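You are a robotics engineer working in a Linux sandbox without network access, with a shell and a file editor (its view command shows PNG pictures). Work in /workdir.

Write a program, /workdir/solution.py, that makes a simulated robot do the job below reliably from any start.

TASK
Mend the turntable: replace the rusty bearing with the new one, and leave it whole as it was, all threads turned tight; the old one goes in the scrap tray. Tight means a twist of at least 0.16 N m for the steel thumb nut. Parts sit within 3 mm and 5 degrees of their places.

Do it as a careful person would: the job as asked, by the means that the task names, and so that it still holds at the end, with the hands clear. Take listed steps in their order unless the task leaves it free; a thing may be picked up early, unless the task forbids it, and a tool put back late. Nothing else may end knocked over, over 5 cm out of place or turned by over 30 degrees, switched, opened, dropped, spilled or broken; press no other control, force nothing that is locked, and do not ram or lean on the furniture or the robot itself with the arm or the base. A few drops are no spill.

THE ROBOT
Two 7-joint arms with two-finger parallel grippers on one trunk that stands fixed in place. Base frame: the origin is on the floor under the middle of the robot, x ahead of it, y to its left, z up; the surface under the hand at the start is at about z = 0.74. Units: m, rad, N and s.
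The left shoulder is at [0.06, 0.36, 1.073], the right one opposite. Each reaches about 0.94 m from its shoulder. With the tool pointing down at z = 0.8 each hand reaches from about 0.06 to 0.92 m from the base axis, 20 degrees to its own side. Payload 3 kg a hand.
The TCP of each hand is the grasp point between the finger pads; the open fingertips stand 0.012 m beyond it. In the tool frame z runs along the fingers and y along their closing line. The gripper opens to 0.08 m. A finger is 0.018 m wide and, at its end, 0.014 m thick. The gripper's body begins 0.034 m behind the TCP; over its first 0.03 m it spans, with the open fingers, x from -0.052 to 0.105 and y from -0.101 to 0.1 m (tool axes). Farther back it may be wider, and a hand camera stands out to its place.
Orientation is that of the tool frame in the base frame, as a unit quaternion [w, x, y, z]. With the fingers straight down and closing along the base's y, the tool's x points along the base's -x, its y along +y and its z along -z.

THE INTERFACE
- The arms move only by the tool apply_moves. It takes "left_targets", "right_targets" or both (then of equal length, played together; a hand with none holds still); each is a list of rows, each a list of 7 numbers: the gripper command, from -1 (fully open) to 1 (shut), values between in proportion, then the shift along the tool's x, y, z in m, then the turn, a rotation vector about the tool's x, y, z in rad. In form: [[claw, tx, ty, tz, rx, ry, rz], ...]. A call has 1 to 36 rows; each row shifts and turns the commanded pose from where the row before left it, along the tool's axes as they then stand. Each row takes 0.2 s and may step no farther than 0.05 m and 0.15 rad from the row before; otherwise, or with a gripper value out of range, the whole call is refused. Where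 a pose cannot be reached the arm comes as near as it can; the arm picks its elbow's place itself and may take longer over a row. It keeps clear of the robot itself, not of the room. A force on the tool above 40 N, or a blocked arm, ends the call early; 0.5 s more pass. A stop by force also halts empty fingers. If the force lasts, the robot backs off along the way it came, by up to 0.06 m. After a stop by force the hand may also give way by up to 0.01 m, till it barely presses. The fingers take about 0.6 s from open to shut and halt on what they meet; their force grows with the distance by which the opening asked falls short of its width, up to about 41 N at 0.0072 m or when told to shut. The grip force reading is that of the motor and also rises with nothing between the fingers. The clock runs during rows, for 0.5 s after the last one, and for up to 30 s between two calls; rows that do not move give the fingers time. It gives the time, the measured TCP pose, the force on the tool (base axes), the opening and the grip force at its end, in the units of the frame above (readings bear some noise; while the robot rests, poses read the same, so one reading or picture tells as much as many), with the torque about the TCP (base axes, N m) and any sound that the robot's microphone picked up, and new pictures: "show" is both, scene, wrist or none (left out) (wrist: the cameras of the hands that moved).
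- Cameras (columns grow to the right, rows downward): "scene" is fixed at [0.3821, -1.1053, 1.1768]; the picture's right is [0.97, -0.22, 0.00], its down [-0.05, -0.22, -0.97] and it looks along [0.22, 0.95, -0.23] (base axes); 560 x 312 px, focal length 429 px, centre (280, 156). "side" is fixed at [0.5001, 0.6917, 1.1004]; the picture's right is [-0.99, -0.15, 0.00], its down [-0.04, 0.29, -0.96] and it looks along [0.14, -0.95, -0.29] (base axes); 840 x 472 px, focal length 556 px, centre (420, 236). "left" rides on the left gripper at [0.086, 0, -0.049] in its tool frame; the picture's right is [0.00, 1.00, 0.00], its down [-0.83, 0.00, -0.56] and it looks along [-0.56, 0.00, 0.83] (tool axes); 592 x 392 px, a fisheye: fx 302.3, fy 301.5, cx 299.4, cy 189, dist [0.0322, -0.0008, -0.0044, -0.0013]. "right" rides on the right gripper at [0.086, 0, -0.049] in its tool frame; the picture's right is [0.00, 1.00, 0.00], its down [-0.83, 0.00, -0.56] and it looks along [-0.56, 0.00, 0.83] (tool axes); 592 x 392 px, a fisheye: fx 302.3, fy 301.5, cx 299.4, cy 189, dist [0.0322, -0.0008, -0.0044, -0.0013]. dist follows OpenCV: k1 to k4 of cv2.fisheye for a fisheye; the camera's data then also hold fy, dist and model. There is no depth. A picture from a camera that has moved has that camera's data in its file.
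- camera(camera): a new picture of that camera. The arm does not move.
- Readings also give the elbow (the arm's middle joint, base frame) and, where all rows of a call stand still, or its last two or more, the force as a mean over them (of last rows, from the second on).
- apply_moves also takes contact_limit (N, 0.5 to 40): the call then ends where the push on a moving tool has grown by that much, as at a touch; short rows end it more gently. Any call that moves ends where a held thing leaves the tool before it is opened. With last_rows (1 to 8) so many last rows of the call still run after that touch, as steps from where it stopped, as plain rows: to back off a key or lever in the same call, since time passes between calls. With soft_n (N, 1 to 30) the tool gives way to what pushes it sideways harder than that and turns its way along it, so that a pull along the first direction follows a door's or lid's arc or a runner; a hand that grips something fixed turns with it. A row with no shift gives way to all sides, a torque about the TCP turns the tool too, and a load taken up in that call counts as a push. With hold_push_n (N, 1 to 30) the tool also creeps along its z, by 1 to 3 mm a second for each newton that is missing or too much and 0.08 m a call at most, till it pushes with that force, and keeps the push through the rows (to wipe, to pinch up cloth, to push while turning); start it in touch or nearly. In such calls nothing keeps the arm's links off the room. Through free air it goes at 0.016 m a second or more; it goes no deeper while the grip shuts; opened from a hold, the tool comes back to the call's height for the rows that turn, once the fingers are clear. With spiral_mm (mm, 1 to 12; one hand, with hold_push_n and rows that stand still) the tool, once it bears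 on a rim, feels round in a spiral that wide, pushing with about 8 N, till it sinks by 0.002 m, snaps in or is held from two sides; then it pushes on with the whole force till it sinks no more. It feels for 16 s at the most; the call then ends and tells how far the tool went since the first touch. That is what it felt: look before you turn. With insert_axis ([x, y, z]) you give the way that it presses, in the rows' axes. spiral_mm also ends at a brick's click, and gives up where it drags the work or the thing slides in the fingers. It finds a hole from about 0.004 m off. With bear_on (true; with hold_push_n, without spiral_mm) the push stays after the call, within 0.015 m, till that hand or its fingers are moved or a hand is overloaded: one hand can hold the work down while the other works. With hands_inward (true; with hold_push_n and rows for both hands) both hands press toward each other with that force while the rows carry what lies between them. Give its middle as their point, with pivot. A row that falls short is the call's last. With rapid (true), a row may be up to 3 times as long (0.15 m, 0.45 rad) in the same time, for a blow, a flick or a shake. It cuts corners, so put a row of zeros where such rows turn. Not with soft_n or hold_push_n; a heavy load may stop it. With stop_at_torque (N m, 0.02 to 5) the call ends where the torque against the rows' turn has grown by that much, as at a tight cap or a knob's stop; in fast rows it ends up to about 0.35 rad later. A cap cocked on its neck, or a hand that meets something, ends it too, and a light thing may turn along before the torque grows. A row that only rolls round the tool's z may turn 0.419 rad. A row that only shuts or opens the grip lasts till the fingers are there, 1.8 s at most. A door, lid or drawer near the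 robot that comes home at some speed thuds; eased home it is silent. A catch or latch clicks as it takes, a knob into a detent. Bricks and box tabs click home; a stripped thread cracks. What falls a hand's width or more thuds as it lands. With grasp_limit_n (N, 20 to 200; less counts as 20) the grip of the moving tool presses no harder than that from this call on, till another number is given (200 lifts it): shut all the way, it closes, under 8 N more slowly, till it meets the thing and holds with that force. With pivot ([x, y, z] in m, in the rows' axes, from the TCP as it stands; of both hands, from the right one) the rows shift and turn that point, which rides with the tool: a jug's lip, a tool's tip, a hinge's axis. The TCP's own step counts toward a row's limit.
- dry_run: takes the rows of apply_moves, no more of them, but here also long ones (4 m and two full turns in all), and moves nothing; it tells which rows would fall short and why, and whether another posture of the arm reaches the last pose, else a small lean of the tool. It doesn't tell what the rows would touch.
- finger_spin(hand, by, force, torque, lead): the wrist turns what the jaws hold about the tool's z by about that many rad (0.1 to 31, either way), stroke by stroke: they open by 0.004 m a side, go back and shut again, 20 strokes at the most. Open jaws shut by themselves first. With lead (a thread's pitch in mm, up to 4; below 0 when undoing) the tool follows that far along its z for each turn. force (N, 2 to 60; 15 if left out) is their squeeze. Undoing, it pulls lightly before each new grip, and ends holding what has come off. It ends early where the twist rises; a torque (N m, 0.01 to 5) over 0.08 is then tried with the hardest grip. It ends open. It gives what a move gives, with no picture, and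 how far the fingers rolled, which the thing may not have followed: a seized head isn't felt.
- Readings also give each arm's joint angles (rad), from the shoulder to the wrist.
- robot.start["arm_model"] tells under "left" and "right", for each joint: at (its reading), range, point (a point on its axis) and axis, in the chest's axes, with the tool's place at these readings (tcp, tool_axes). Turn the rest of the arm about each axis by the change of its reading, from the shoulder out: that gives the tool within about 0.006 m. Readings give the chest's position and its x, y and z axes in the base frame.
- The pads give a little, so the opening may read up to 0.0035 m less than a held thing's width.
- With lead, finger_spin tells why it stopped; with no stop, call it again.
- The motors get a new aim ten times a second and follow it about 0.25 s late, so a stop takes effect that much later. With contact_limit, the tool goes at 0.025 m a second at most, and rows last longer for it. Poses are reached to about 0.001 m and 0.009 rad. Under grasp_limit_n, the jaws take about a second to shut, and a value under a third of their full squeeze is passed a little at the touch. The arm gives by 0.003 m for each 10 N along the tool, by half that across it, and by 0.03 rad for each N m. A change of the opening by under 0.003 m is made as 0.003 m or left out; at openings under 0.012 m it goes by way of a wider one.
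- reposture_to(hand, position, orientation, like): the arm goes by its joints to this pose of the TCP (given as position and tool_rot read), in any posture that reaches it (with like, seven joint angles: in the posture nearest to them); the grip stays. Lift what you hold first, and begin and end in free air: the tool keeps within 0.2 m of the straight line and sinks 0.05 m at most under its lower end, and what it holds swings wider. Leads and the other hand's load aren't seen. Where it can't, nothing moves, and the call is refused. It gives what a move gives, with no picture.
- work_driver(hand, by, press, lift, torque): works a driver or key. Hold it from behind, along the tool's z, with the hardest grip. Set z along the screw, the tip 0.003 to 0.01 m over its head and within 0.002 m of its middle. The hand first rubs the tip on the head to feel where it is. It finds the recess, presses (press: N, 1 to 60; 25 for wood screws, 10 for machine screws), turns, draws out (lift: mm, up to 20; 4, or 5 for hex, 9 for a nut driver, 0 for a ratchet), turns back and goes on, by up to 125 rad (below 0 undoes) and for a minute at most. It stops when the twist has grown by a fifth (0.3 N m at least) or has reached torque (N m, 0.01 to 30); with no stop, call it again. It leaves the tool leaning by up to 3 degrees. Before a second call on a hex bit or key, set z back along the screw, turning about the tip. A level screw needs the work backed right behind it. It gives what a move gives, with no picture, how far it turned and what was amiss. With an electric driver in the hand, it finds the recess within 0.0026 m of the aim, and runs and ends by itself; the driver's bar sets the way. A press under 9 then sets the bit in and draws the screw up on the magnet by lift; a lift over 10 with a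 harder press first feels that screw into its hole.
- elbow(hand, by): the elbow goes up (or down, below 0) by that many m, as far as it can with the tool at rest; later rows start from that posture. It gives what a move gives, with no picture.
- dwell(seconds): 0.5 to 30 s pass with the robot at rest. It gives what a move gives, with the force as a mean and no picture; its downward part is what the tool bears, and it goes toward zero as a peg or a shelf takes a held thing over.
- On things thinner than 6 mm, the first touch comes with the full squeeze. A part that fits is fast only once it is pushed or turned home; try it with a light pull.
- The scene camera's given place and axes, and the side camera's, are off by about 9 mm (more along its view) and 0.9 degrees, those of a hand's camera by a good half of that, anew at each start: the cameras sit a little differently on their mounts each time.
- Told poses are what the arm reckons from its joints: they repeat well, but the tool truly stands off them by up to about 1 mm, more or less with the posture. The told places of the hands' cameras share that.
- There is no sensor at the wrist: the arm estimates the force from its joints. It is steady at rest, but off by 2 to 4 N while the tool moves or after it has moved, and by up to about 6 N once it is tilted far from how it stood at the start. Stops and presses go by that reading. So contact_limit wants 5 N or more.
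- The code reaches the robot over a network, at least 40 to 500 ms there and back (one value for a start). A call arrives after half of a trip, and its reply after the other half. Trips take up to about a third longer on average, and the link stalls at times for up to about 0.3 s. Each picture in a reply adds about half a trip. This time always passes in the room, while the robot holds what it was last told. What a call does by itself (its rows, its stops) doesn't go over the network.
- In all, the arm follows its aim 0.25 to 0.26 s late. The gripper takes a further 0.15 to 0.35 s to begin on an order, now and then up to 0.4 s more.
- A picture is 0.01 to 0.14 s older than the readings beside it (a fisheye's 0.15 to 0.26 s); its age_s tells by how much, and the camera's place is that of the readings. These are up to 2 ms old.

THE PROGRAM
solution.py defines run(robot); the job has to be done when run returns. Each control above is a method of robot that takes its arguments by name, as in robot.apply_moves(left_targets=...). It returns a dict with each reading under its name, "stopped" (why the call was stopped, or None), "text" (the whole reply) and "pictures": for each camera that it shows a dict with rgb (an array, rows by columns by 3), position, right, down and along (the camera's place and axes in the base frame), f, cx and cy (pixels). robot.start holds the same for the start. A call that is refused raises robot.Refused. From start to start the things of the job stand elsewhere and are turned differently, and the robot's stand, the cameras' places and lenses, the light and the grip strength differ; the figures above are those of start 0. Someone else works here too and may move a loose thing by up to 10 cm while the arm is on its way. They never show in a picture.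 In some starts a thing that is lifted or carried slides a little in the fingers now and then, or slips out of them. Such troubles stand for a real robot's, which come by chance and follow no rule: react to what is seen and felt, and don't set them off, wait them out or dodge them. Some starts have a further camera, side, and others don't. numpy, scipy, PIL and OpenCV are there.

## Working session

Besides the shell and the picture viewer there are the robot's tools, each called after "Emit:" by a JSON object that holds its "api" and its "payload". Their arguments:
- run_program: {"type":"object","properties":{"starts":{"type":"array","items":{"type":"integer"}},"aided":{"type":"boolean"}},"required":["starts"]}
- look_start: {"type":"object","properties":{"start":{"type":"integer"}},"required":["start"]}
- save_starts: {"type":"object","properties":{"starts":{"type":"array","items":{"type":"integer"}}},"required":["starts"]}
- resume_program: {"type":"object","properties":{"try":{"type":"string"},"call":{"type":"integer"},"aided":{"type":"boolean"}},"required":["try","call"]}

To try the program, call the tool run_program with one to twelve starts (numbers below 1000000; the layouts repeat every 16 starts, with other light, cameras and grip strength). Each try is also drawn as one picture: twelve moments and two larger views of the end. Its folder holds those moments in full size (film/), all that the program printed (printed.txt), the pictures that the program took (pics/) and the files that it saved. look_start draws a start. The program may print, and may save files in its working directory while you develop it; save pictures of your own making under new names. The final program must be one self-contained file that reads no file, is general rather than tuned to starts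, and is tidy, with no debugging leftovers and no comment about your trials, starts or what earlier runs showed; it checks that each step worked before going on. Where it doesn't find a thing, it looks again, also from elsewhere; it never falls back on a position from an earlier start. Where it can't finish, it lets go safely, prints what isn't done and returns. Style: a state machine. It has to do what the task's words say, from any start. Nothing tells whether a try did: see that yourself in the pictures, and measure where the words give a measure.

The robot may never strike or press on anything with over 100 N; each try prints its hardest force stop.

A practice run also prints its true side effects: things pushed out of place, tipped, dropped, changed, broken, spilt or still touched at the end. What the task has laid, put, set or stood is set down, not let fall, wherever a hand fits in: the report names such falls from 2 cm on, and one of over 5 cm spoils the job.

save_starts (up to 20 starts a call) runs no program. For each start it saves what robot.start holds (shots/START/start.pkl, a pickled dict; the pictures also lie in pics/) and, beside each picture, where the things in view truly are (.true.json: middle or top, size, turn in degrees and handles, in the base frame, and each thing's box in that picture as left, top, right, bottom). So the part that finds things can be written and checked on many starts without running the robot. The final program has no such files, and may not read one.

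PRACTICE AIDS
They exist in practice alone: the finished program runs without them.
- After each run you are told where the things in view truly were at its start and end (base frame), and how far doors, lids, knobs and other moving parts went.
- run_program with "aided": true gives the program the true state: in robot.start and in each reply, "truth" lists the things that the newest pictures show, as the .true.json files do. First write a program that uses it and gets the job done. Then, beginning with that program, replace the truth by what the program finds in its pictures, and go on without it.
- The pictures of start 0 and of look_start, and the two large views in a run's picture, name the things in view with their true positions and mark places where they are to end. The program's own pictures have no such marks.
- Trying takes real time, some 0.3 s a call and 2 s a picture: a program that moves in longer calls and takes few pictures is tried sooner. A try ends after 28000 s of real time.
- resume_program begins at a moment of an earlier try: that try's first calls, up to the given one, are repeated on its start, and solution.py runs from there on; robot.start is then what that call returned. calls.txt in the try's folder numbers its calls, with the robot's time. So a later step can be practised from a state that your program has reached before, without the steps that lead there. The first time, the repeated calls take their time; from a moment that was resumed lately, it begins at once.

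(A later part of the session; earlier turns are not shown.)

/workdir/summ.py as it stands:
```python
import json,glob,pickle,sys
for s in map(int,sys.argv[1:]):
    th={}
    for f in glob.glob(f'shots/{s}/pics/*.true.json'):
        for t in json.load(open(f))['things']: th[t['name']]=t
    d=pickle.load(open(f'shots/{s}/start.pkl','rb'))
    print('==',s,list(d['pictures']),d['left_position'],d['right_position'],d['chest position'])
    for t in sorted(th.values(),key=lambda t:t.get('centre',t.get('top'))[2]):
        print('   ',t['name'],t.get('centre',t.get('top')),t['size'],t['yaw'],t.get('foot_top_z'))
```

```bash
cd /workdir; sed -i "s/t\['size'\],t\['yaw'\]/t.get('size'),t.get('yaw'),{k:v for k,v in t.items() if k not in ('name','centre','top','size','yaw','box','foot_top_z','tilt')} or ''/" summ.py; python3 summ.py $(seq 1 15)
```

```text
== 1 ['scene', 'right', 'left', 'side'] [0.6349, 0.2435, 1.0523] [0.4774, -0.2724, 1.0468] [0.0, -0.0, 1.0729]
    turn scrap [0.676, -0.212, 0.744] [0.089, 0.089] -53.0  None
    spares tray [0.655, 0.157, 0.748] [0.095, 0.095, 0.016] -112.0  [0.74, 0.756]
    scrap tray [0.676, -0.212, 0.748] [0.095, 0.095, 0.016] -53.0  [0.74, 0.756]
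    new bearing [0.655, 0.157, 0.75] [0.032, 0.032, 0.012] -112.0  [0.744, 0.756]
    folded teal t-shirt [0.565, -0.41, 0.75] [0.189, 0.229, 0.021] -91.0  [0.738, 0.762]
    cube care case [0.58, 0.35, 0.752] [0.19, 0.27, 0.024] -90.0  [0.74, 0.764]
    orange cloth [0.811, 0.286, 0.755] None None {'corners': [[0.779, 0.386, 0.741], [0.851, 0.171, 0.755], [0.888, 0.224, 0.741], [0.82, 0.374, 0.743]], 'top_z': 0.795, 'own_corners': [[0.779, 0.386, 0.741], [0.813, 0.312, 0.741], [0.888, 0.224, 0.741], [0.857, 0.325, 0.742]], 'lies_open': 0.27} None
    rusty bearing [0.626, -0.013, 0.778] [0.032, 0.032, 0.012] -114.0  [0.772, 0.784]
    black index disc [0.626, -0.013, 0.791] [0.048, 0.048, 0.014] -114.0  [0.784, 0.798]
    turntable base [0.626, -0.013, 0.802] [0.12, 0.09, 0.124] -114.0  [0.74, 0.863]
    brass sleeve [0.626, -0.013, 0.807] [0.022, 0.022, 0.018] -114.0  [0.798, 0.816]
    white platter [0.626, -0.013, 0.822] [0.058, 0.058, 0.012] -114.0  [0.816, 0.828]
    blue collar [0.626, -0.013, 0.833] [0.028, 0.028, 0.011] -114.0  [0.828, 0.839]
    steel thumb nut [0.626, -0.013, 0.847] [0.029, 0.029, 0.014] -114.0  [0.84, 0.854]
    red dust cap [0.626, -0.013, 0.863] [0.016, 0.016, 0.016] -114.0  [0.855, 0.871]
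== 2 ['scene', 'right', 'left', 'side'] [0.5903, 0.2077, 1.0425] [0.5805, -0.227, 1.0768] [0.0002, 0.0001, 1.073]
    turn scrap [0.671, -0.107, 0.744] [0.089, 0.089] -117.0  None
    spares tray [0.713, 0.243, 0.748] [0.095, 0.095, 0.016] -113.0  [0.74, 0.756]
    scrap tray [0.671, -0.107, 0.748] [0.095, 0.095, 0.016] -117.0  [0.74, 0.756]
    new bearing [0.713, 0.243, 0.75] [0.032, 0.032, 0.012] -113.0  [0.744, 0.756]
    folded teal t-shirt [0.615, -0.31, 0.75] [0.189, 0.229, 0.021] -91.0  [0.738, 0.762]
    cube care case [0.63, 0.45, 0.752] [0.19, 0.27, 0.024] -90.0  [0.74, 0.764]
    trophy [0.765, -0.24, 0.766] [0.032, 0.032, 0.052] -90.0  [0.74, 0.792]
    rusty bearing [0.738, 0.047, 0.778] [0.032, 0.032, 0.012] -84.0  [0.772, 0.784]
    black index disc [0.738, 0.047, 0.791] [0.048, 0.048, 0.014] -84.0  [0.784, 0.798]
    turntable base [0.738, 0.047, 0.802] [0.12, 0.09, 0.124] -84.0  [0.74, 0.863]
    brass sleeve [0.738, 0.047, 0.807] [0.022, 0.022, 0.018] -84.0  [0.798, 0.816]
    white platter [0.738, 0.047, 0.822] [0.058, 0.058, 0.012] -84.0  [0.816, 0.828]
    blue collar [0.738, 0.047, 0.833] [0.028, 0.028, 0.011] -84.0  [0.828, 0.839]
    steel thumb nut [0.738, 0.047, 0.847] [0.029, 0.029, 0.014] -84.0  [0.84, 0.854]
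    red dust cap [0.738, 0.047, 0.863] [0.016, 0.016, 0.016] -84.0  [0.855, 0.871]
== 3 ['scene', 'right', 'left', 'side'] [0.4857, 0.2584, 1.0197] [0.5426, -0.101, 1.0577] [-0.0003, -0.0, 1.073]
    turn scrap [0.662, -0.065, 0.744] [0.089, 0.089] -101.0  None
    spares tray [0.634, 0.263, 0.748] [0.095, 0.095, 0.016] -125.0  [0.74, 0.756]
    scrap tray [0.662, -0.065, 0.748] [0.095, 0.095, 0.016] -101.0  [0.74, 0.756]
    new bearing [0.634, 0.263, 0.75] [0.032, 0.032, 0.012] -125.0  [0.744, 0.756]
    folded teal t-shirt [0.515, -0.26, 0.75] [0.189, 0.229, 0.021] -91.0  [0.738, 0.762]
    cube care case [0.53, 0.5, 0.752] [0.19, 0.27, 0.024] -90.0  [0.74, 0.764]
    trophy [0.665, -0.19, 0.766] [0.032, 0.032, 0.052] -90.0  [0.74, 0.792]
    rusty bearing [0.588, 0.1, 0.778] [0.032, 0.032, 0.012] -112.0  [0.772, 0.784]
    black index disc [0.588, 0.1, 0.791] [0.048, 0.048, 0.014] -112.0  [0.784, 0.798]
    turntable base [0.588, 0.1, 0.802] [0.12, 0.09, 0.124] -112.0  [0.74, 0.863]
    brass sleeve [0.588, 0.1, 0.807] [0.022, 0.022, 0.018] -112.0  [0.798, 0.816]
    white platter [0.588, 0.1, 0.822] [0.058, 0.058, 0.012] -112.0  [0.816, 0.828]
    blue collar [0.588, 0.1, 0.833] [0.028, 0.028, 0.011] -112.0  [0.828, 0.839]
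    steel thumb nut [0.588, 0.1, 0.847] [0.029, 0.029, 0.014] -112.0  [0.84, 0.854]
    red dust cap [0.588, 0.1, 0.863] [0.016, 0.016, 0.016] -112.0  [0.855, 0.871]
== 4 ['scene', 'right', 'left', 'side'] [0.4747, 0.2328, 1.0778] [0.4826, -0.2084, 1.0594] [0.0002, -0.0002, 1.0731]
    turn scrap [0.758, -0.09, 0.744] [0.089, 0.089] -88.0  None
    spares tray [0.708, 0.249, 0.748] [0.095, 0.095, 0.016] -109.0  [0.74, 0.756]
    scrap tray [0.758, -0.09, 0.748] [0.095, 0.095, 0.016] -88.0  [0.74, 0.756]
    new bearing [0.708, 0.249, 0.75] [0.032, 0.032, 0.012] -109.0  [0.744, 0.756]
    folded teal t-shirt [0.665, -0.31, 0.75] [0.189, 0.229, 0.021] -91.0  [0.738, 0.762]
    cube care case [0.68, 0.45, 0.752] [0.19, 0.27, 0.024] -90.0  [0.74, 0.764]
    trophy [0.815, -0.24, 0.766] [0.032, 0.032, 0.052] -90.0  [0.74, 0.792]
    rusty bearing [0.756, 0.064, 0.778] [0.032, 0.032, 0.012] -93.0  [0.772, 0.784]
    black index disc [0.756, 0.064, 0.791] [0.048, 0.048, 0.014] -93.0  [0.784, 0.798]
    turntable base [0.756, 0.064, 0.802] [0.12, 0.09, 0.124] -93.0  [0.74, 0.863]
    brass sleeve [0.756, 0.064, 0.807] [0.022, 0.022, 0.018] -93.0  [0.798, 0.816]
    white platter [0.756, 0.064, 0.822] [0.058, 0.058, 0.012] -93.0  [0.816, 0.828]
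    blue collar [0.756, 0.064, 0.833] [0.028, 0.028, 0.011] -93.0  [0.828, 0.839]
    steel thumb nut [0.756, 0.064, 0.847] [0.029, 0.029, 0.014] -93.0  [0.84, 0.854]
    red dust cap [0.756, 0.064, 0.863] [0.016, 0.016, 0.016] -93.0  [0.855, 0.871]
== 5 ['scene', 'right', 'left', 'side'] [0.6274, 0.1728, 1.0819] [0.5716, -0.3376, 1.078] [-0.0001, -0.0, 1.0731]
    turn scrap [0.658, -0.178, 0.744] [0.089, 0.089] -75.0  None
    spares tray [0.681, 0.151, 0.748] [0.095, 0.095, 0.016] -110.0  [0.74, 0.756]
    medal [0.735, -0.34, 0.749] [0.042, 0.042, 0.018] -86.0  [0.74, 0.758]
    new bearing [0.681, 0.151, 0.75] [0.032, 0.032, 0.012] -110.0  [0.744, 0.756]
    folded teal t-shirt [0.515, -0.411, 0.75] [0.189, 0.229, 0.021] -91.0  [0.738, 0.762]
    orange cloth [0.761, 0.286, 0.755] None None {'corners': [[0.729, 0.386, 0.741], [0.801, 0.17, 0.755], [0.838, 0.224, 0.741], [0.77, 0.374, 0.743]], 'top_z': 0.795, 'own_corners': [[0.729, 0.386, 0.741], [0.763, 0.311, 0.741], [0.838, 0.224, 0.741], [0.808, 0.324, 0.742]], 'lies_open': 0.27} None
    trophy [0.665, -0.34, 0.766] [0.032, 0.032, 0.052] -90.0  [0.74, 0.792]
    rusty bearing [0.62, -0.016, 0.778] [0.032, 0.032, 0.012] -46.0  [0.772, 0.784]
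    black index disc [0.62, -0.016, 0.791] [0.048, 0.048, 0.014] -46.0  [0.784, 0.798]
    turntable base [0.62, -0.016, 0.802] [0.12, 0.09, 0.124] -46.0  [0.74, 0.863]
    brass sleeve [0.62, -0.016, 0.807] [0.022, 0.022, 0.018] -46.0  [0.798, 0.816]
    white platter [0.62, -0.016, 0.822] [0.058, 0.058, 0.012] -46.0  [0.816, 0.828]
    blue collar [0.62, -0.016, 0.833] [0.028, 0.028, 0.011] -46.0  [0.828, 0.839]
    steel thumb nut [0.62, -0.016, 0.847] [0.029, 0.029, 0.014] -46.0  [0.84, 0.854]
    red dust cap [0.62, -0.016, 0.863] [0.016, 0.016, 0.016] -46.0  [0.855, 0.871]
== 6 ['scene', 'right', 'left', 'side'] [0.5362, 0.2727, 1.0164] [0.5448, -0.1856, 1.1088] [0.0001, -0.0001, 1.073]
    turn scrap [0.712, -0.096, 0.744] [0.089, 0.089] -75.0  None
    spares tray [0.661, 0.265, 0.748] [0.095, 0.095, 0.016] -127.0  [0.74, 0.756]
    new bearing [0.661, 0.265, 0.75] [0.032, 0.032, 0.012] -127.0  [0.744, 0.756]
    folded teal t-shirt [0.565, -0.311, 0.75] [0.189, 0.229, 0.021] -91.0  [0.738, 0.762]
    cube care case [0.58, 0.45, 0.752] [0.19, 0.27, 0.024] -90.0  [0.74, 0.764]
    orange cloth [0.811, 0.386, 0.755] None None {'corners': [[0.779, 0.486, 0.741], [0.851, 0.27, 0.755], [0.888, 0.324, 0.741], [0.82, 0.474, 0.743]], 'top_z': 0.795, 'own_corners': [[0.779, 0.486, 0.741], [0.813, 0.411, 0.741], [0.888, 0.324, 0.741], [0.858, 0.424, 0.742]], 'lies_open': 0.27} None
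    trophy [0.715, -0.24, 0.766] [0.032, 0.032, 0.052] -90.0  [0.74, 0.792]
    rusty bearing [0.633, 0.053, 0.778] [0.032, 0.032, 0.012] -49.0  [0.772, 0.784]
    black index disc [0.633, 0.053, 0.791] [0.048, 0.048, 0.014] -49.0  [0.784, 0.798]
    turntable base [0.633, 0.053, 0.802] [0.12, 0.09, 0.124] -49.0  [0.74, 0.863]
    brass sleeve [0.633, 0.053, 0.807] [0.022, 0.022, 0.018] -49.0  [0.798, 0.816]
    white platter [0.633, 0.053, 0.822] [0.058, 0.058, 0.012] -49.0  [0.816, 0.828]
    blue collar [0.633, 0.053, 0.833] [0.028, 0.028, 0.011] -49.0  [0.828, 0.839]
    steel thumb nut [0.633, 0.053, 0.847] [0.029, 0.029, 0.014] -49.0  [0.84, 0.854]
    red dust cap [0.633, 0.053, 0.863] [0.016, 0.016, 0.016] -49.0  [0.855, 0.871]
== 7 ['scene', 'right', 'left', 'side'] [0.5908, 0.324, 1.0172] [0.55, -0.1542, 1.0575] [-0.0, 0.0001, 1.073]
    turn scrap [0.671, -0.047, 0.744] [0.089, 0.089] -110.0  None
    spares tray [0.65, 0.339, 0.748] [0.095, 0.095, 0.016] -87.0  [0.74, 0.756]
    new bearing [0.65, 0.339, 0.75] [0.032, 0.032, 0.012] -87.0  [0.744, 0.756]
    folded teal t-shirt [0.515, -0.261, 0.75] [0.189, 0.229, 0.021] -91.0  [0.738, 0.762]
    cube care case [0.53, 0.5, 0.752] [0.19, 0.27, 0.024] -90.0  [0.74, 0.764]
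    orange cloth [0.761, 0.436, 0.755] None None {'corners': [[0.729, 0.536, 0.741], [0.801, 0.32, 0.755], [0.838, 0.374, 0.741], [0.77, 0.524, 0.743]], 'top_z': 0.795, 'own_corners': [[0.729, 0.536, 0.741], [0.763, 0.461, 0.741], [0.838, 0.374, 0.741], [0.808, 0.474, 0.742]], 'lies_open': 0.27} None
    trophy [0.665, -0.19, 0.766] [0.032, 0.032, 0.052] -90.0  [0.74, 0.792]
    rusty bearing [0.599, 0.122, 0.778] [0.032, 0.032, 0.012] -105.0  [0.772, 0.784]
    black index disc [0.599, 0.122, 0.791] [0.048, 0.048, 0.014] -105.0  [0.784, 0.798]
    turntable base [0.599, 0.122, 0.802] [0.12, 0.09, 0.124] -105.0  [0.74, 0.863]
    brass sleeve [0.599, 0.122, 0.807] [0.022, 0.022, 0.018] -105.0  [0.798, 0.816]
    white platter [0.599, 0.122, 0.822] [0.058, 0.058, 0.012] -105.0  [0.816, 0.828]
    blue collar [0.599, 0.122, 0.833] [0.028, 0.028, 0.011] -105.0  [0.828, 0.839]
    steel thumb nut [0.599, 0.122, 0.847] [0.029, 0.029, 0.014] -105.0  [0.84, 0.854]
    red dust cap [0.599, 0.122, 0.863] [0.016, 0.016, 0.016] -105.0  [0.855, 0.871]
== 8 ['scene', 'right', 'left', 'side'] [0.5711, 0.3678, 1.0392] [0.6394, -0.1188, 1.087] [0.0, -0.0001, 1.0731]
    turn scrap [0.713, -0.043, 0.744] [0.089, 0.089] -77.0  None
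    scrap tray [0.713, -0.043, 0.748] [0.095, 0.095, 0.016] -77.0  [0.74, 0.756]
    new bearing [0.775, 0.182, 0.75] [0.032, 0.032, 0.012] -123.0  [0.744, 0.756]
    cube care case [0.63, 0.45, 0.752] [0.19, 0.27, 0.024] -90.0  [0.74, 0.764]
    yellow tension key [0.605, 0.6, 0.763] [0.018, 0.018, 0.046] -90.0  [0.74, 0.786]
    trophy [0.765, -0.24, 0.766] [0.032, 0.032, 0.052] -90.0  [0.74, 0.792]
    red oil dropper [0.553, 0.6, 0.771] [0.025, 0.025, 0.063] -90.0  [0.74, 0.803]
    folded teal t-shirt [0.605, -0.315, 0.771] [0.189, 0.229, 0.021] -89.0  [0.761, 0.782]
    rusty bearing [0.551, 0.101, 0.778] [0.032, 0.032, 0.012] -115.0  [0.772, 0.784]
    black index disc [0.551, 0.101, 0.791] [0.048, 0.048, 0.014] -115.0  [0.784, 0.798]
    turntable base [0.551, 0.101, 0.802] [0.12, 0.09, 0.124] -115.0  [0.74, 0.863]
    brass sleeve [0.551, 0.101, 0.807] [0.022, 0.022, 0.018] -115.0  [0.798, 0.816]
    white platter [0.551, 0.101, 0.822] [0.058, 0.058, 0.012] -115.0  [0.816, 0.828]
    blue collar [0.551, 0.101, 0.833] [0.028, 0.028, 0.011] -115.0  [0.828, 0.839]
    steel thumb nut [0.551, 0.101, 0.847] [0.029, 0.029, 0.014] -115.0  [0.84, 0.854]
    red dust cap [0.551, 0.101, 0.863] [0.016, 0.016, 0.016] -115.0  [0.855, 0.871]
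== 9 ['scene', 'right', 'left', 'side'] [0.5079, 0.1847, 1.0275] [0.6174, -0.2878, 1.061] [-0.0, -0.0001, 1.073]
    turn scrap [0.532, -0.167, 0.744] [0.089, 0.089] -91.0  None
    spares tray [0.521, 0.151, 0.748] [0.095, 0.095, 0.016] -103.0  [0.74, 0.756]
    scrap tray [0.532, -0.167, 0.748] [0.095, 0.095, 0.016] -91.0  [0.74, 0.756]
    medal [0.685, -0.34, 0.749] [0.042, 0.042, 0.018] -86.0  [0.74, 0.758]
    new bearing [0.521, 0.151, 0.75] [0.032, 0.032, 0.012] -103.0  [0.744, 0.756]
    cube care case [0.48, 0.35, 0.752] [0.19, 0.27, 0.024] -90.0  [0.74, 0.764]
    gift box [0.665, -0.45, 0.76] [0.11, 0.13, 0.04] -90.0  [0.74, 0.78]
    trophy [0.615, -0.34, 0.766] [0.032, 0.032, 0.052] -90.0  [0.74, 0.792]
    rusty bearing [0.543, -0.043, 0.778] [0.032, 0.032, 0.012] -90.0  [0.772, 0.784]
    black index disc [0.543, -0.043, 0.791] [0.048, 0.048, 0.014] -90.0  [0.784, 0.798]
    turntable base [0.543, -0.043, 0.802] [0.12, 0.09, 0.124] -90.0  [0.74, 0.863]
    brass sleeve [0.543, -0.043, 0.807] [0.022, 0.022, 0.018] -90.0  [0.798, 0.816]
    white platter [0.543, -0.043, 0.822] [0.058, 0.058, 0.012] -90.0  [0.816, 0.828]
    blue collar [0.543, -0.043, 0.833] [0.028, 0.028, 0.011] -90.0  [0.828, 0.839]
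    steel thumb nut [0.543, -0.043, 0.847] [0.029, 0.029, 0.014] -90.0  [0.84, 0.854]
    red dust cap [0.543, -0.043, 0.863] [0.016, 0.016, 0.016] -90.0  [0.855, 0.871]
== 10 ['scene', 'right', 'left', 'side'] [0.551, 0.3713, 1.071] [0.568, -0.1714, 1.0934] [-0.0001, 0.0, 1.0729]
    turn scrap [0.568, -0.059, 0.744] [0.089, 0.089] -85.0  None
    spares tray [0.637, 0.323, 0.748] [0.095, 0.095, 0.016] -76.0  [0.74, 0.756]
    scrap tray [0.568, -0.059, 0.748] [0.095, 0.095, 0.016] -85.0  [0.74, 0.756]
    new bearing [0.637, 0.323, 0.75] [0.032, 0.032, 0.012] -76.0  [0.744, 0.756]
    folded teal t-shirt [0.515, -0.261, 0.75] [0.189, 0.229, 0.021] -91.0  [0.738, 0.762]
    cube care case [0.53, 0.5, 0.752] [0.19, 0.27, 0.024] -90.0  [0.74, 0.764]
    trophy [0.665, -0.19, 0.766] [0.032, 0.032, 0.052] -90.0  [0.74, 0.792]
    rusty bearing [0.605, 0.114, 0.778] [0.032, 0.032, 0.012] -115.0  [0.772, 0.784]
    black index disc [0.605, 0.114, 0.791] [0.048, 0.048, 0.014] -115.0  [0.784, 0.798]
    turntable base [0.605, 0.114, 0.802] [0.12, 0.09, 0.124] -115.0  [0.74, 0.863]
    brass sleeve [0.605, 0.114, 0.807] [0.022, 0.022, 0.018] -115.0  [0.798, 0.816]
    white platter [0.605, 0.114, 0.822] [0.058, 0.058, 0.012] -115.0  [0.816, 0.828]
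    blue collar [0.605, 0.114, 0.833] [0.028, 0.028, 0.011] -115.0  [0.828, 0.839]
    steel thumb nut [0.605, 0.114, 0.847] [0.029, 0.029, 0.014] -115.0  [0.84, 0.854]
    red dust cap [0.605, 0.114, 0.863] [0.016, 0.016, 0.016] -115.0  [0.855, 0.871]
== 11 ['scene', 'right', 'left', 'side'] [0.5212, 0.2823, 1.0091] [0.5702, -0.2324, 1.0442] [-0.0002, -0.0001, 1.073]
    turn scrap [0.686, -0.107, 0.744] [0.089, 0.089] -63.0  None
    spares tray [0.693, 0.236, 0.748] [0.095, 0.095, 0.016] -68.0  [0.74, 0.756]
    scrap tray [0.686, -0.107, 0.748] [0.095, 0.095, 0.016] -63.0  [0.74, 0.756]
    new bearing [0.693, 0.236, 0.75] [0.032, 0.032, 0.012] -68.0  [0.744, 0.756]
    folded teal t-shirt [0.615, -0.31, 0.75] [0.189, 0.229, 0.021] -91.0  [0.738, 0.762]
    cube care case [0.63, 0.45, 0.752] [0.19, 0.27, 0.024] -90.0  [0.74, 0.764]
    trophy [0.765, -0.24, 0.766] [0.032, 0.032, 0.052] -90.0  [0.74, 0.792]
    rusty bearing [0.758, 0.083, 0.778] [0.032, 0.032, 0.012] -59.0  [0.772, 0.784]
    black index disc [0.758, 0.083, 0.791] [0.048, 0.048, 0.014] -59.0  [0.784, 0.798]
    turntable base [0.758, 0.083, 0.802] [0.12, 0.09, 0.124] -59.0  [0.74, 0.863]
    brass sleeve [0.758, 0.083, 0.807] [0.022, 0.022, 0.018] -59.0  [0.798, 0.816]
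    white platter [0.758, 0.083, 0.822] [0.058, 0.058, 0.012] -59.0  [0.816, 0.828]
    blue collar [0.758, 0.083, 0.833] [0.028, 0.028, 0.011] -59.0  [0.828, 0.839]
    steel thumb nut [0.758, 0.083, 0.847] [0.029, 0.029, 0.014] -59.0  [0.84, 0.854]
    red dust cap [0.758, 0.083, 0.863] [0.016, 0.016, 0.016] -59.0  [0.855, 0.871]
== 12 ['scene', 'right', 'left', 'side'] [0.5011, 0.1401, 1.0873] [0.5527, -0.3179, 1.0201] [0.0002, -0.0, 1.073]
    turn scrap [0.661, -0.146, 0.744] [0.089, 0.089] -116.0  None
    scrap tray [0.661, -0.146, 0.748] [0.095, 0.095, 0.016] -116.0  [0.74, 0.756]
    medal [0.835, -0.29, 0.749] [0.042, 0.042, 0.018] -86.0  [0.74, 0.758]
    new bearing [0.7, 0.158, 0.75] [0.032, 0.032, 0.012] -69.0  [0.744, 0.756]
    folded teal t-shirt [0.615, -0.361, 0.75] [0.189, 0.229, 0.021] -91.0  [0.738, 0.762]
    gift box [0.815, -0.4, 0.76] [0.11, 0.13, 0.04] -90.0  [0.74, 0.78]
    trophy [0.765, -0.29, 0.766] [0.032, 0.032, 0.052] -90.0  [0.74, 0.792]
    rusty bearing [0.701, 0.004, 0.778] [0.032, 0.032, 0.012] -73.0  [0.772, 0.784]
    black index disc [0.701, 0.004, 0.791] [0.048, 0.048, 0.014] -73.0  [0.784, 0.798]
    turntable base [0.701, 0.004, 0.802] [0.12, 0.09, 0.124] -73.0  [0.74, 0.863]
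    brass sleeve [0.701, 0.004, 0.807] [0.022, 0.022, 0.018] -73.0  [0.798, 0.816]
    white platter [0.701, 0.004, 0.822] [0.058, 0.058, 0.012] -73.0  [0.816, 0.828]
    blue collar [0.701, 0.004, 0.833] [0.028, 0.028, 0.011] -73.0  [0.828, 0.839]
    steel thumb nut [0.701, 0.004, 0.847] [0.029, 0.029, 0.014] -73.0  [0.84, 0.854]
    red dust cap [0.701, 0.004, 0.863] [0.016, 0.016, 0.016] -73.0  [0.855, 0.871]
== 13 ['scene', 'right', 'left', 'side'] [0.5773, 0.1892, 1.0729] [0.4461, -0.2678, 1.0128] [0.0001, 0.0001, 1.073]
    turn scrap [0.616, -0.14, 0.744] [0.089, 0.089] -111.0  None
    spares tray [0.656, 0.195, 0.748] [0.095, 0.095, 0.016] -75.0  [0.74, 0.756]
    scrap tray [0.616, -0.14, 0.748] [0.095, 0.095, 0.016] -111.0  [0.74, 0.756]
    medal [0.735, -0.29, 0.749] [0.042, 0.042, 0.018] -86.0  [0.74, 0.758]
    new bearing [0.656, 0.195, 0.75] [0.032, 0.032, 0.012] -75.0  [0.744, 0.756]
    folded teal t-shirt [0.515, -0.36, 0.75] [0.189, 0.229, 0.021] -91.0  [0.738, 0.762]
    trophy [0.665, -0.29, 0.766] [0.032, 0.032, 0.052] -90.0  [0.74, 0.792]
    rusty bearing [0.767, -0.048, 0.778] [0.032, 0.032, 0.012] -67.0  [0.772, 0.784]
    black index disc [0.767, -0.048, 0.791] [0.048, 0.048, 0.014] -67.0  [0.784, 0.798]
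    turntable base [0.767, -0.048, 0.802] [0.12, 0.09, 0.124] -67.0  [0.74, 0.863]
    brass sleeve [0.767, -0.048, 0.807] [0.022, 0.022, 0.018] -67.0  [0.798, 0.816]
    white platter [0.767, -0.048, 0.822] [0.058, 0.058, 0.012] -67.0  [0.816, 0.828]
    blue collar [0.767, -0.048, 0.833] [0.028, 0.028, 0.011] -67.0  [0.828, 0.839]
    steel thumb nut [0.767, -0.048, 0.847] [0.029, 0.029, 0.014] -67.0  [0.84, 0.854]
    red dust cap [0.767, -0.048, 0.863] [0.016, 0.016, 0.016] -67.0  [0.855, 0.871]
== 14 ['scene', 'right', 'left', 'side'] [0.5279, 0.2345, 1.1168] [0.5433, -0.3285, 1.0416] [-0.0, -0.0, 1.0729]
    turn scrap [0.706, -0.187, 0.744] [0.089, 0.089] -103.0  None
    scrap tray [0.706, -0.187, 0.748] [0.095, 0.095, 0.016] -103.0  [0.74, 0.756]
    new bearing [0.769, 0.139, 0.75] [0.032, 0.032, 0.012] -115.0  [0.744, 0.756]
    folded teal t-shirt [0.665, -0.411, 0.75] [0.189, 0.229, 0.021] -91.0  [0.738, 0.762]
    cube care case [0.68, 0.35, 0.752] [0.19, 0.27, 0.024] -90.0  [0.74, 0.764]
    trophy [0.815, -0.34, 0.766] [0.032, 0.032, 0.052] -90.0  [0.74, 0.792]
    red oil dropper [0.603, 0.5, 0.771] [0.025, 0.025, 0.063] -90.0  [0.74, 0.803]
    rusty bearing [0.788, -0.017, 0.778] [0.032, 0.032, 0.012] -75.0  [0.772, 0.784]
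    black index disc [0.788, -0.017, 0.791] [0.048, 0.048, 0.014] -75.0  [0.784, 0.798]
    turntable base [0.788, -0.017, 0.802] [0.12, 0.09, 0.124] -75.0  [0.74, 0.863]
    brass sleeve [0.788, -0.017, 0.807] [0.022, 0.022, 0.018] -75.0  [0.798, 0.816]
    white platter [0.788, -0.017, 0.822] [0.058, 0.058, 0.012] -75.0  [0.816, 0.828]
    blue collar [0.788, -0.017, 0.833] [0.028, 0.028, 0.011] -75.0  [0.828, 0.839]
    steel thumb nut [0.788, -0.017, 0.847] [0.029, 0.029, 0.014] -75.0  [0.84, 0.854]
    red dust cap [0.788, -0.017, 0.863] [0.016, 0.016, 0.016] -75.0  [0.855, 0.871]
== 15 ['scene', 'right', 'left', 'side'] [0.5068, 0.1975, 1.1005] [0.6346, -0.2239, 1.0768] [0.0001, -0.0001, 1.073]
    turn scrap [0.701, -0.14, 0.744] [0.089, 0.089] -105.0  None
    scrap tray [0.701, -0.14, 0.748] [0.095, 0.095, 0.016] -105.0  [0.74, 0.756]
    medal [0.785, -0.29, 0.749] [0.042, 0.042, 0.018] -86.0  [0.74, 0.758]
    new bearing [0.685, 0.195, 0.75] [0.032, 0.032, 0.012] -90.0  [0.744, 0.756]
    folded teal t-shirt [0.565, -0.361, 0.75] [0.189, 0.229, 0.021] -91.0  [0.738, 0.762]
    gift box [0.765, -0.4, 0.76] [0.11, 0.13, 0.04] -90.0  [0.74, 0.78]
    trophy [0.715, -0.29, 0.766] [0.032, 0.032, 0.052] -90.0  [0.74, 0.792]
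    rusty bearing [0.736, 0.056, 0.778] [0.032, 0.032, 0.012] -117.0  [0.772, 0.784]
    black index disc [0.736, 0.056, 0.791] [0.048, 0.048, 0.014] -117.0  [0.784, 0.798]
    turntable base [0.736, 0.056, 0.802] [0.12, 0.09, 0.124] -117.0  [0.74, 0.863]
    brass sleeve [0.736, 0.056, 0.807] [0.022, 0.022, 0.018] -117.0  [0.798, 0.816]
    white platter [0.736, 0.056, 0.822] [0.058, 0.058, 0.012] -117.0  [0.816, 0.828]
    blue collar [0.736, 0.056, 0.833] [0.028, 0.028, 0.011] -117.0  [0.828, 0.839]
    steel thumb nut [0.736, 0.056, 0.847] [0.029, 0.029, 0.014] -117.0  [0.84, 0.854]
    red dust cap [0.736, 0.056, 0.863] [0.016, 0.016, 0.016] -117.0  [0.855, 0.871]
```

View /workdir/v/all0.png

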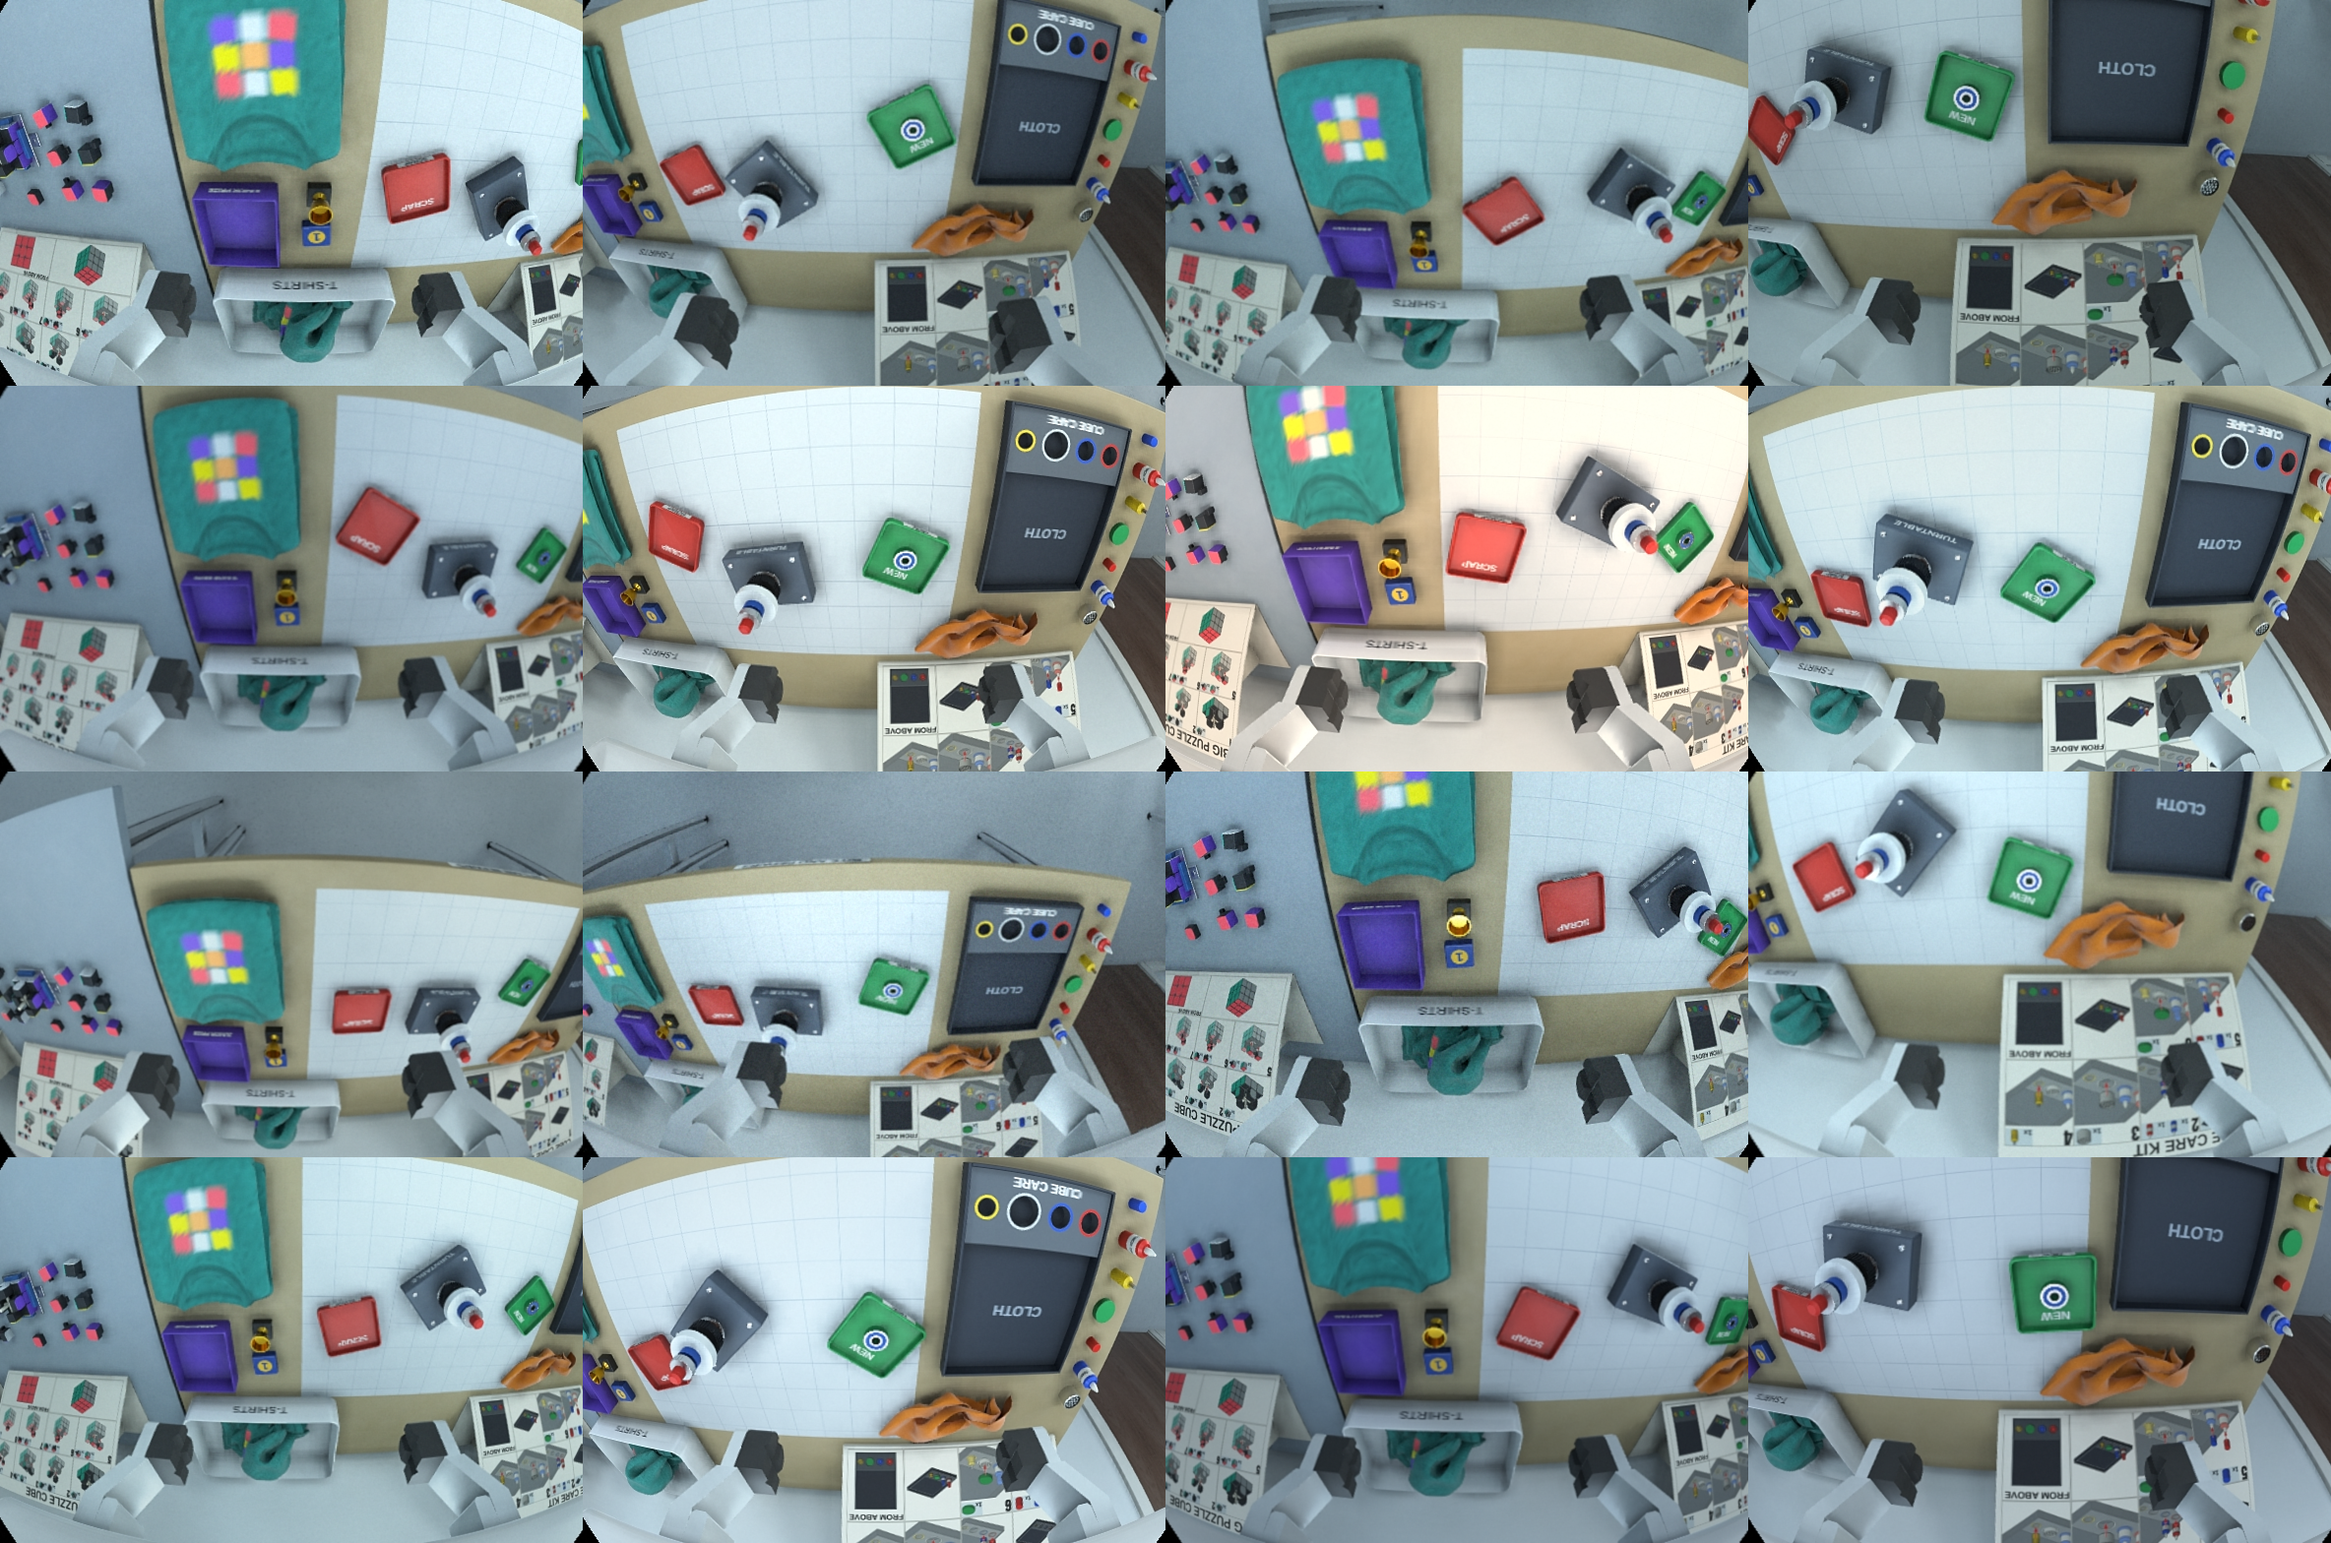

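View /workdir/v/all1.png

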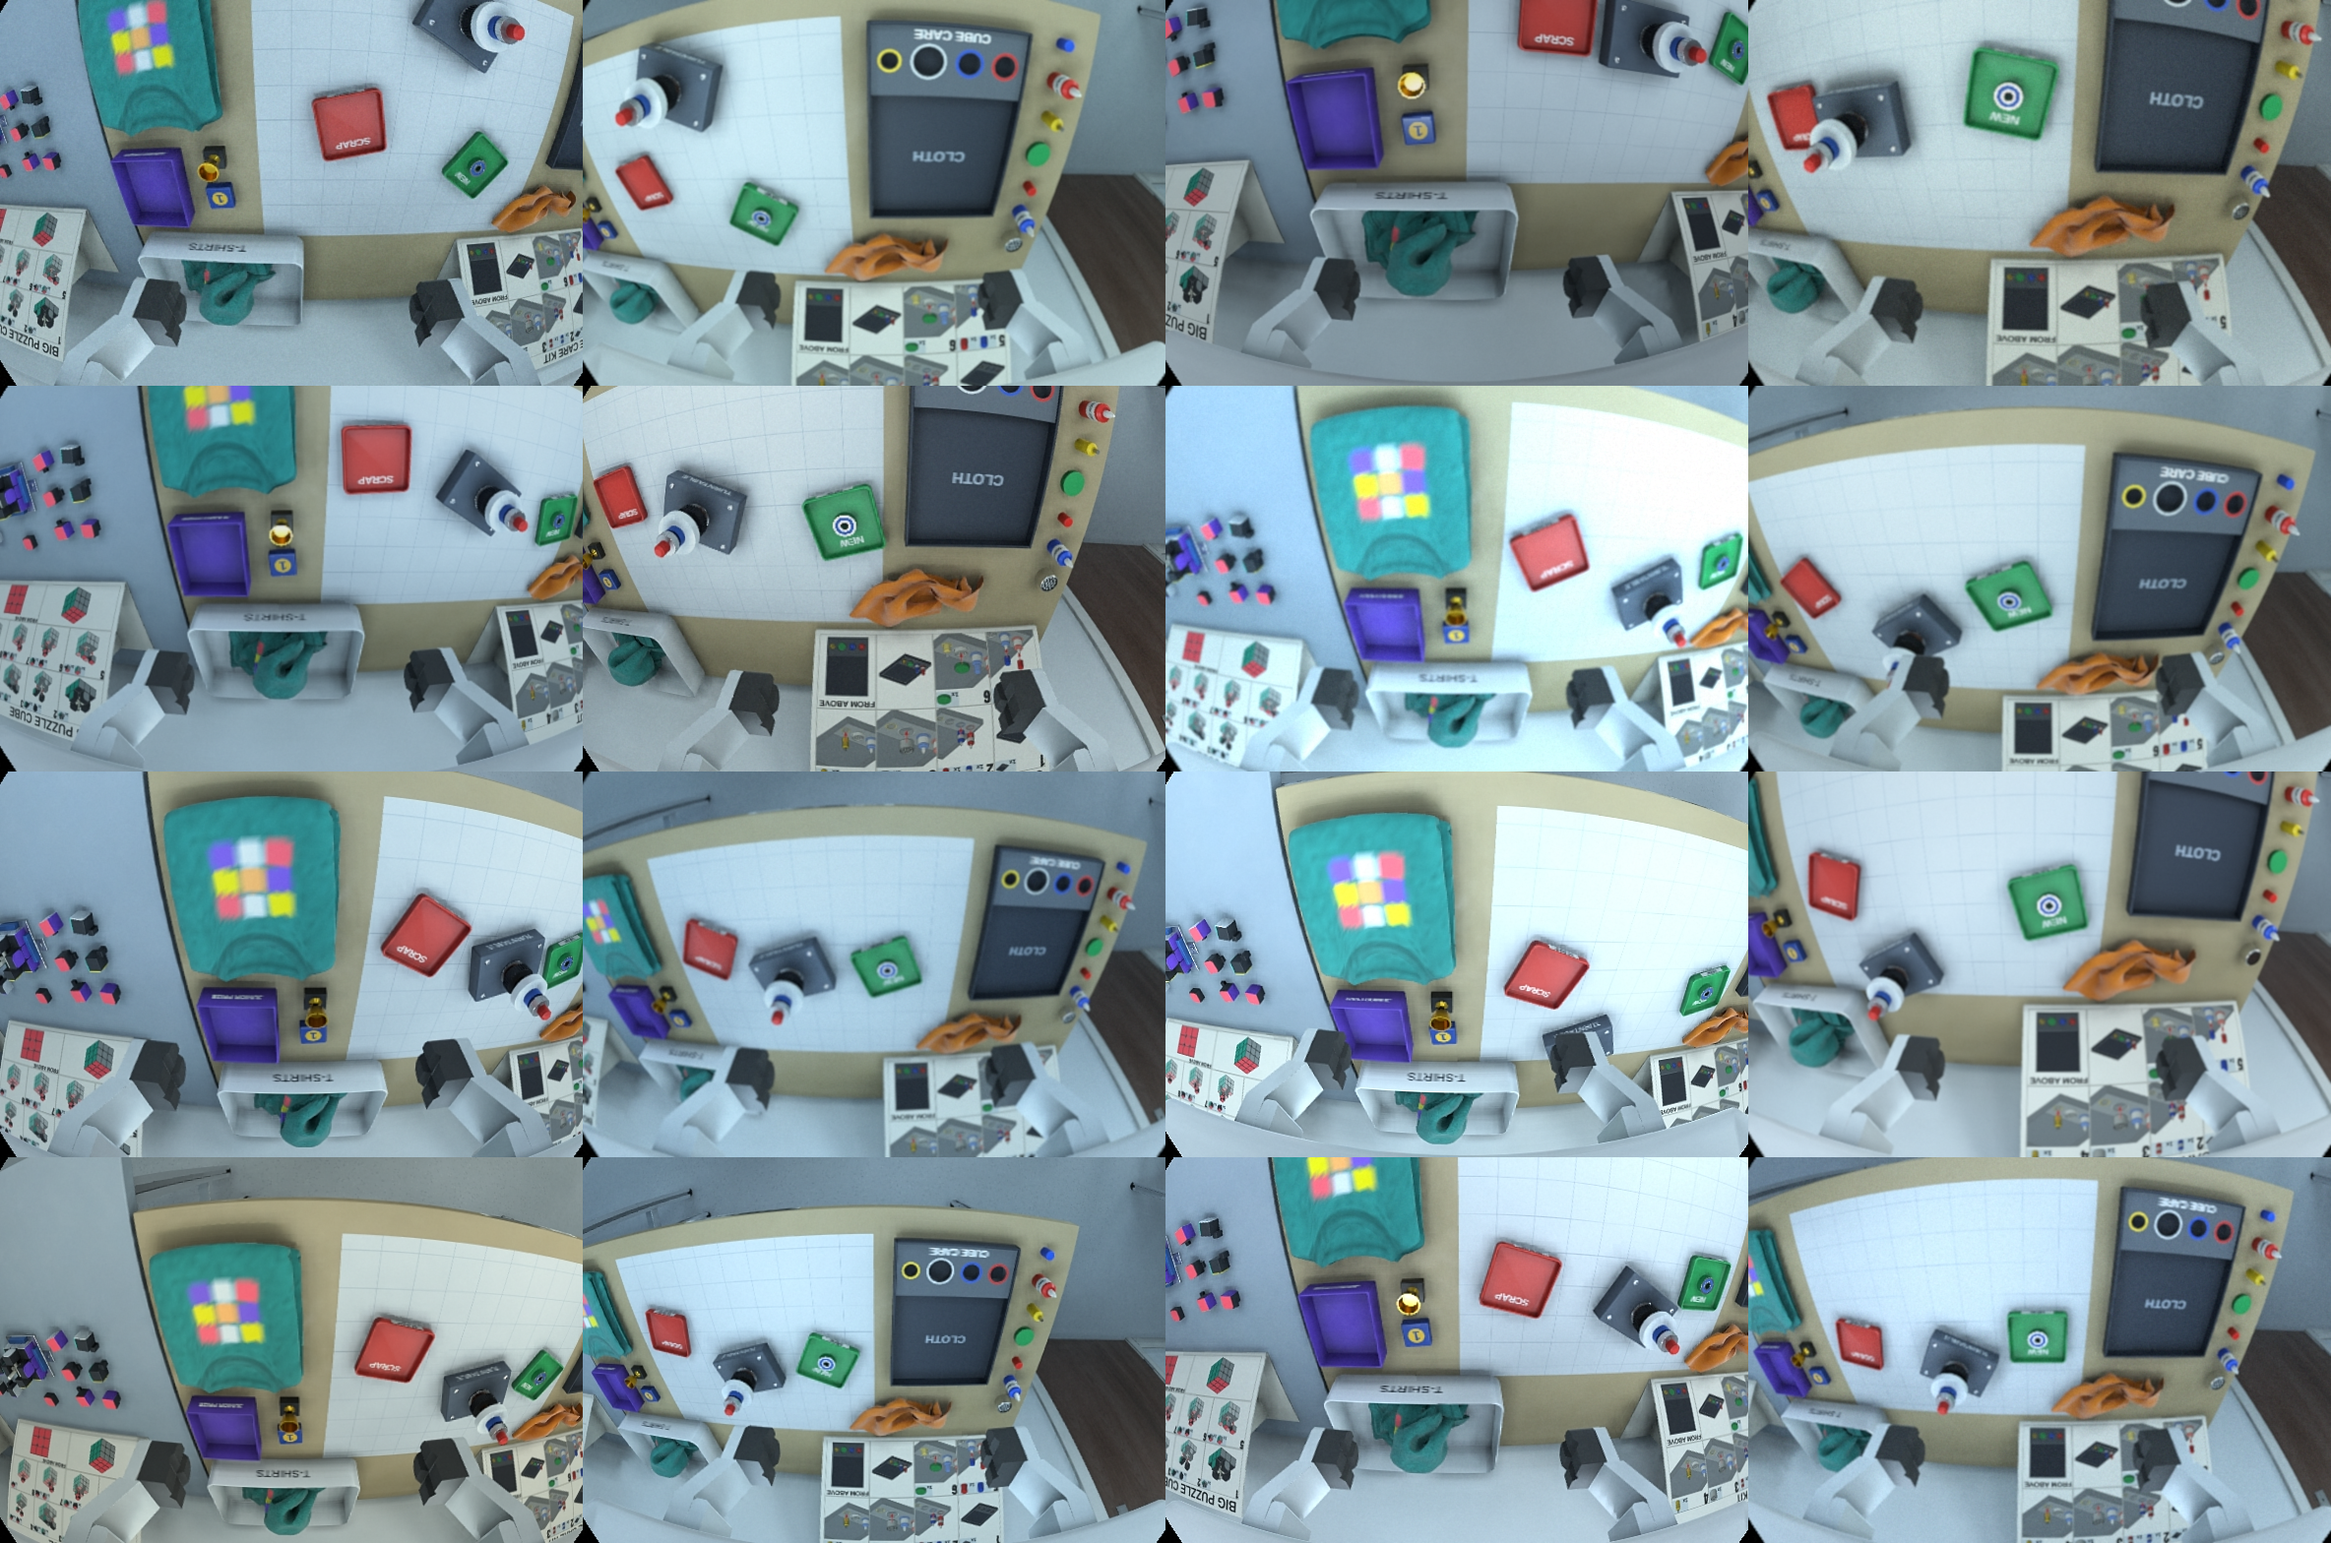

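```bash
cd /workdir; python3 -c "
from PIL import Image
import json
W=Image.new('RGB',(1600,1200))
for i,s in enumerate([0,3,5,7,8,9,10,6]):
    t=[t for t in json.load(open(f'shots/{s}/pics/000_side.true.json'))['things'] if t['name']=='turntable base'][0]
    b=t['box'];cx=(b[0]+b[2])//2;cy=(b[1]+b[3])//2
    im=Image.open(f'shots/{s}/pics/000_side.png').crop((cx-50,cy-100,cx+50,cy+50)).resize((400,600),Image.LANCZOS)
    W.paste(im,((i%4)*400,(i//4)*600))
W.save('v/side.png')
"
```

```text
(no output)
```

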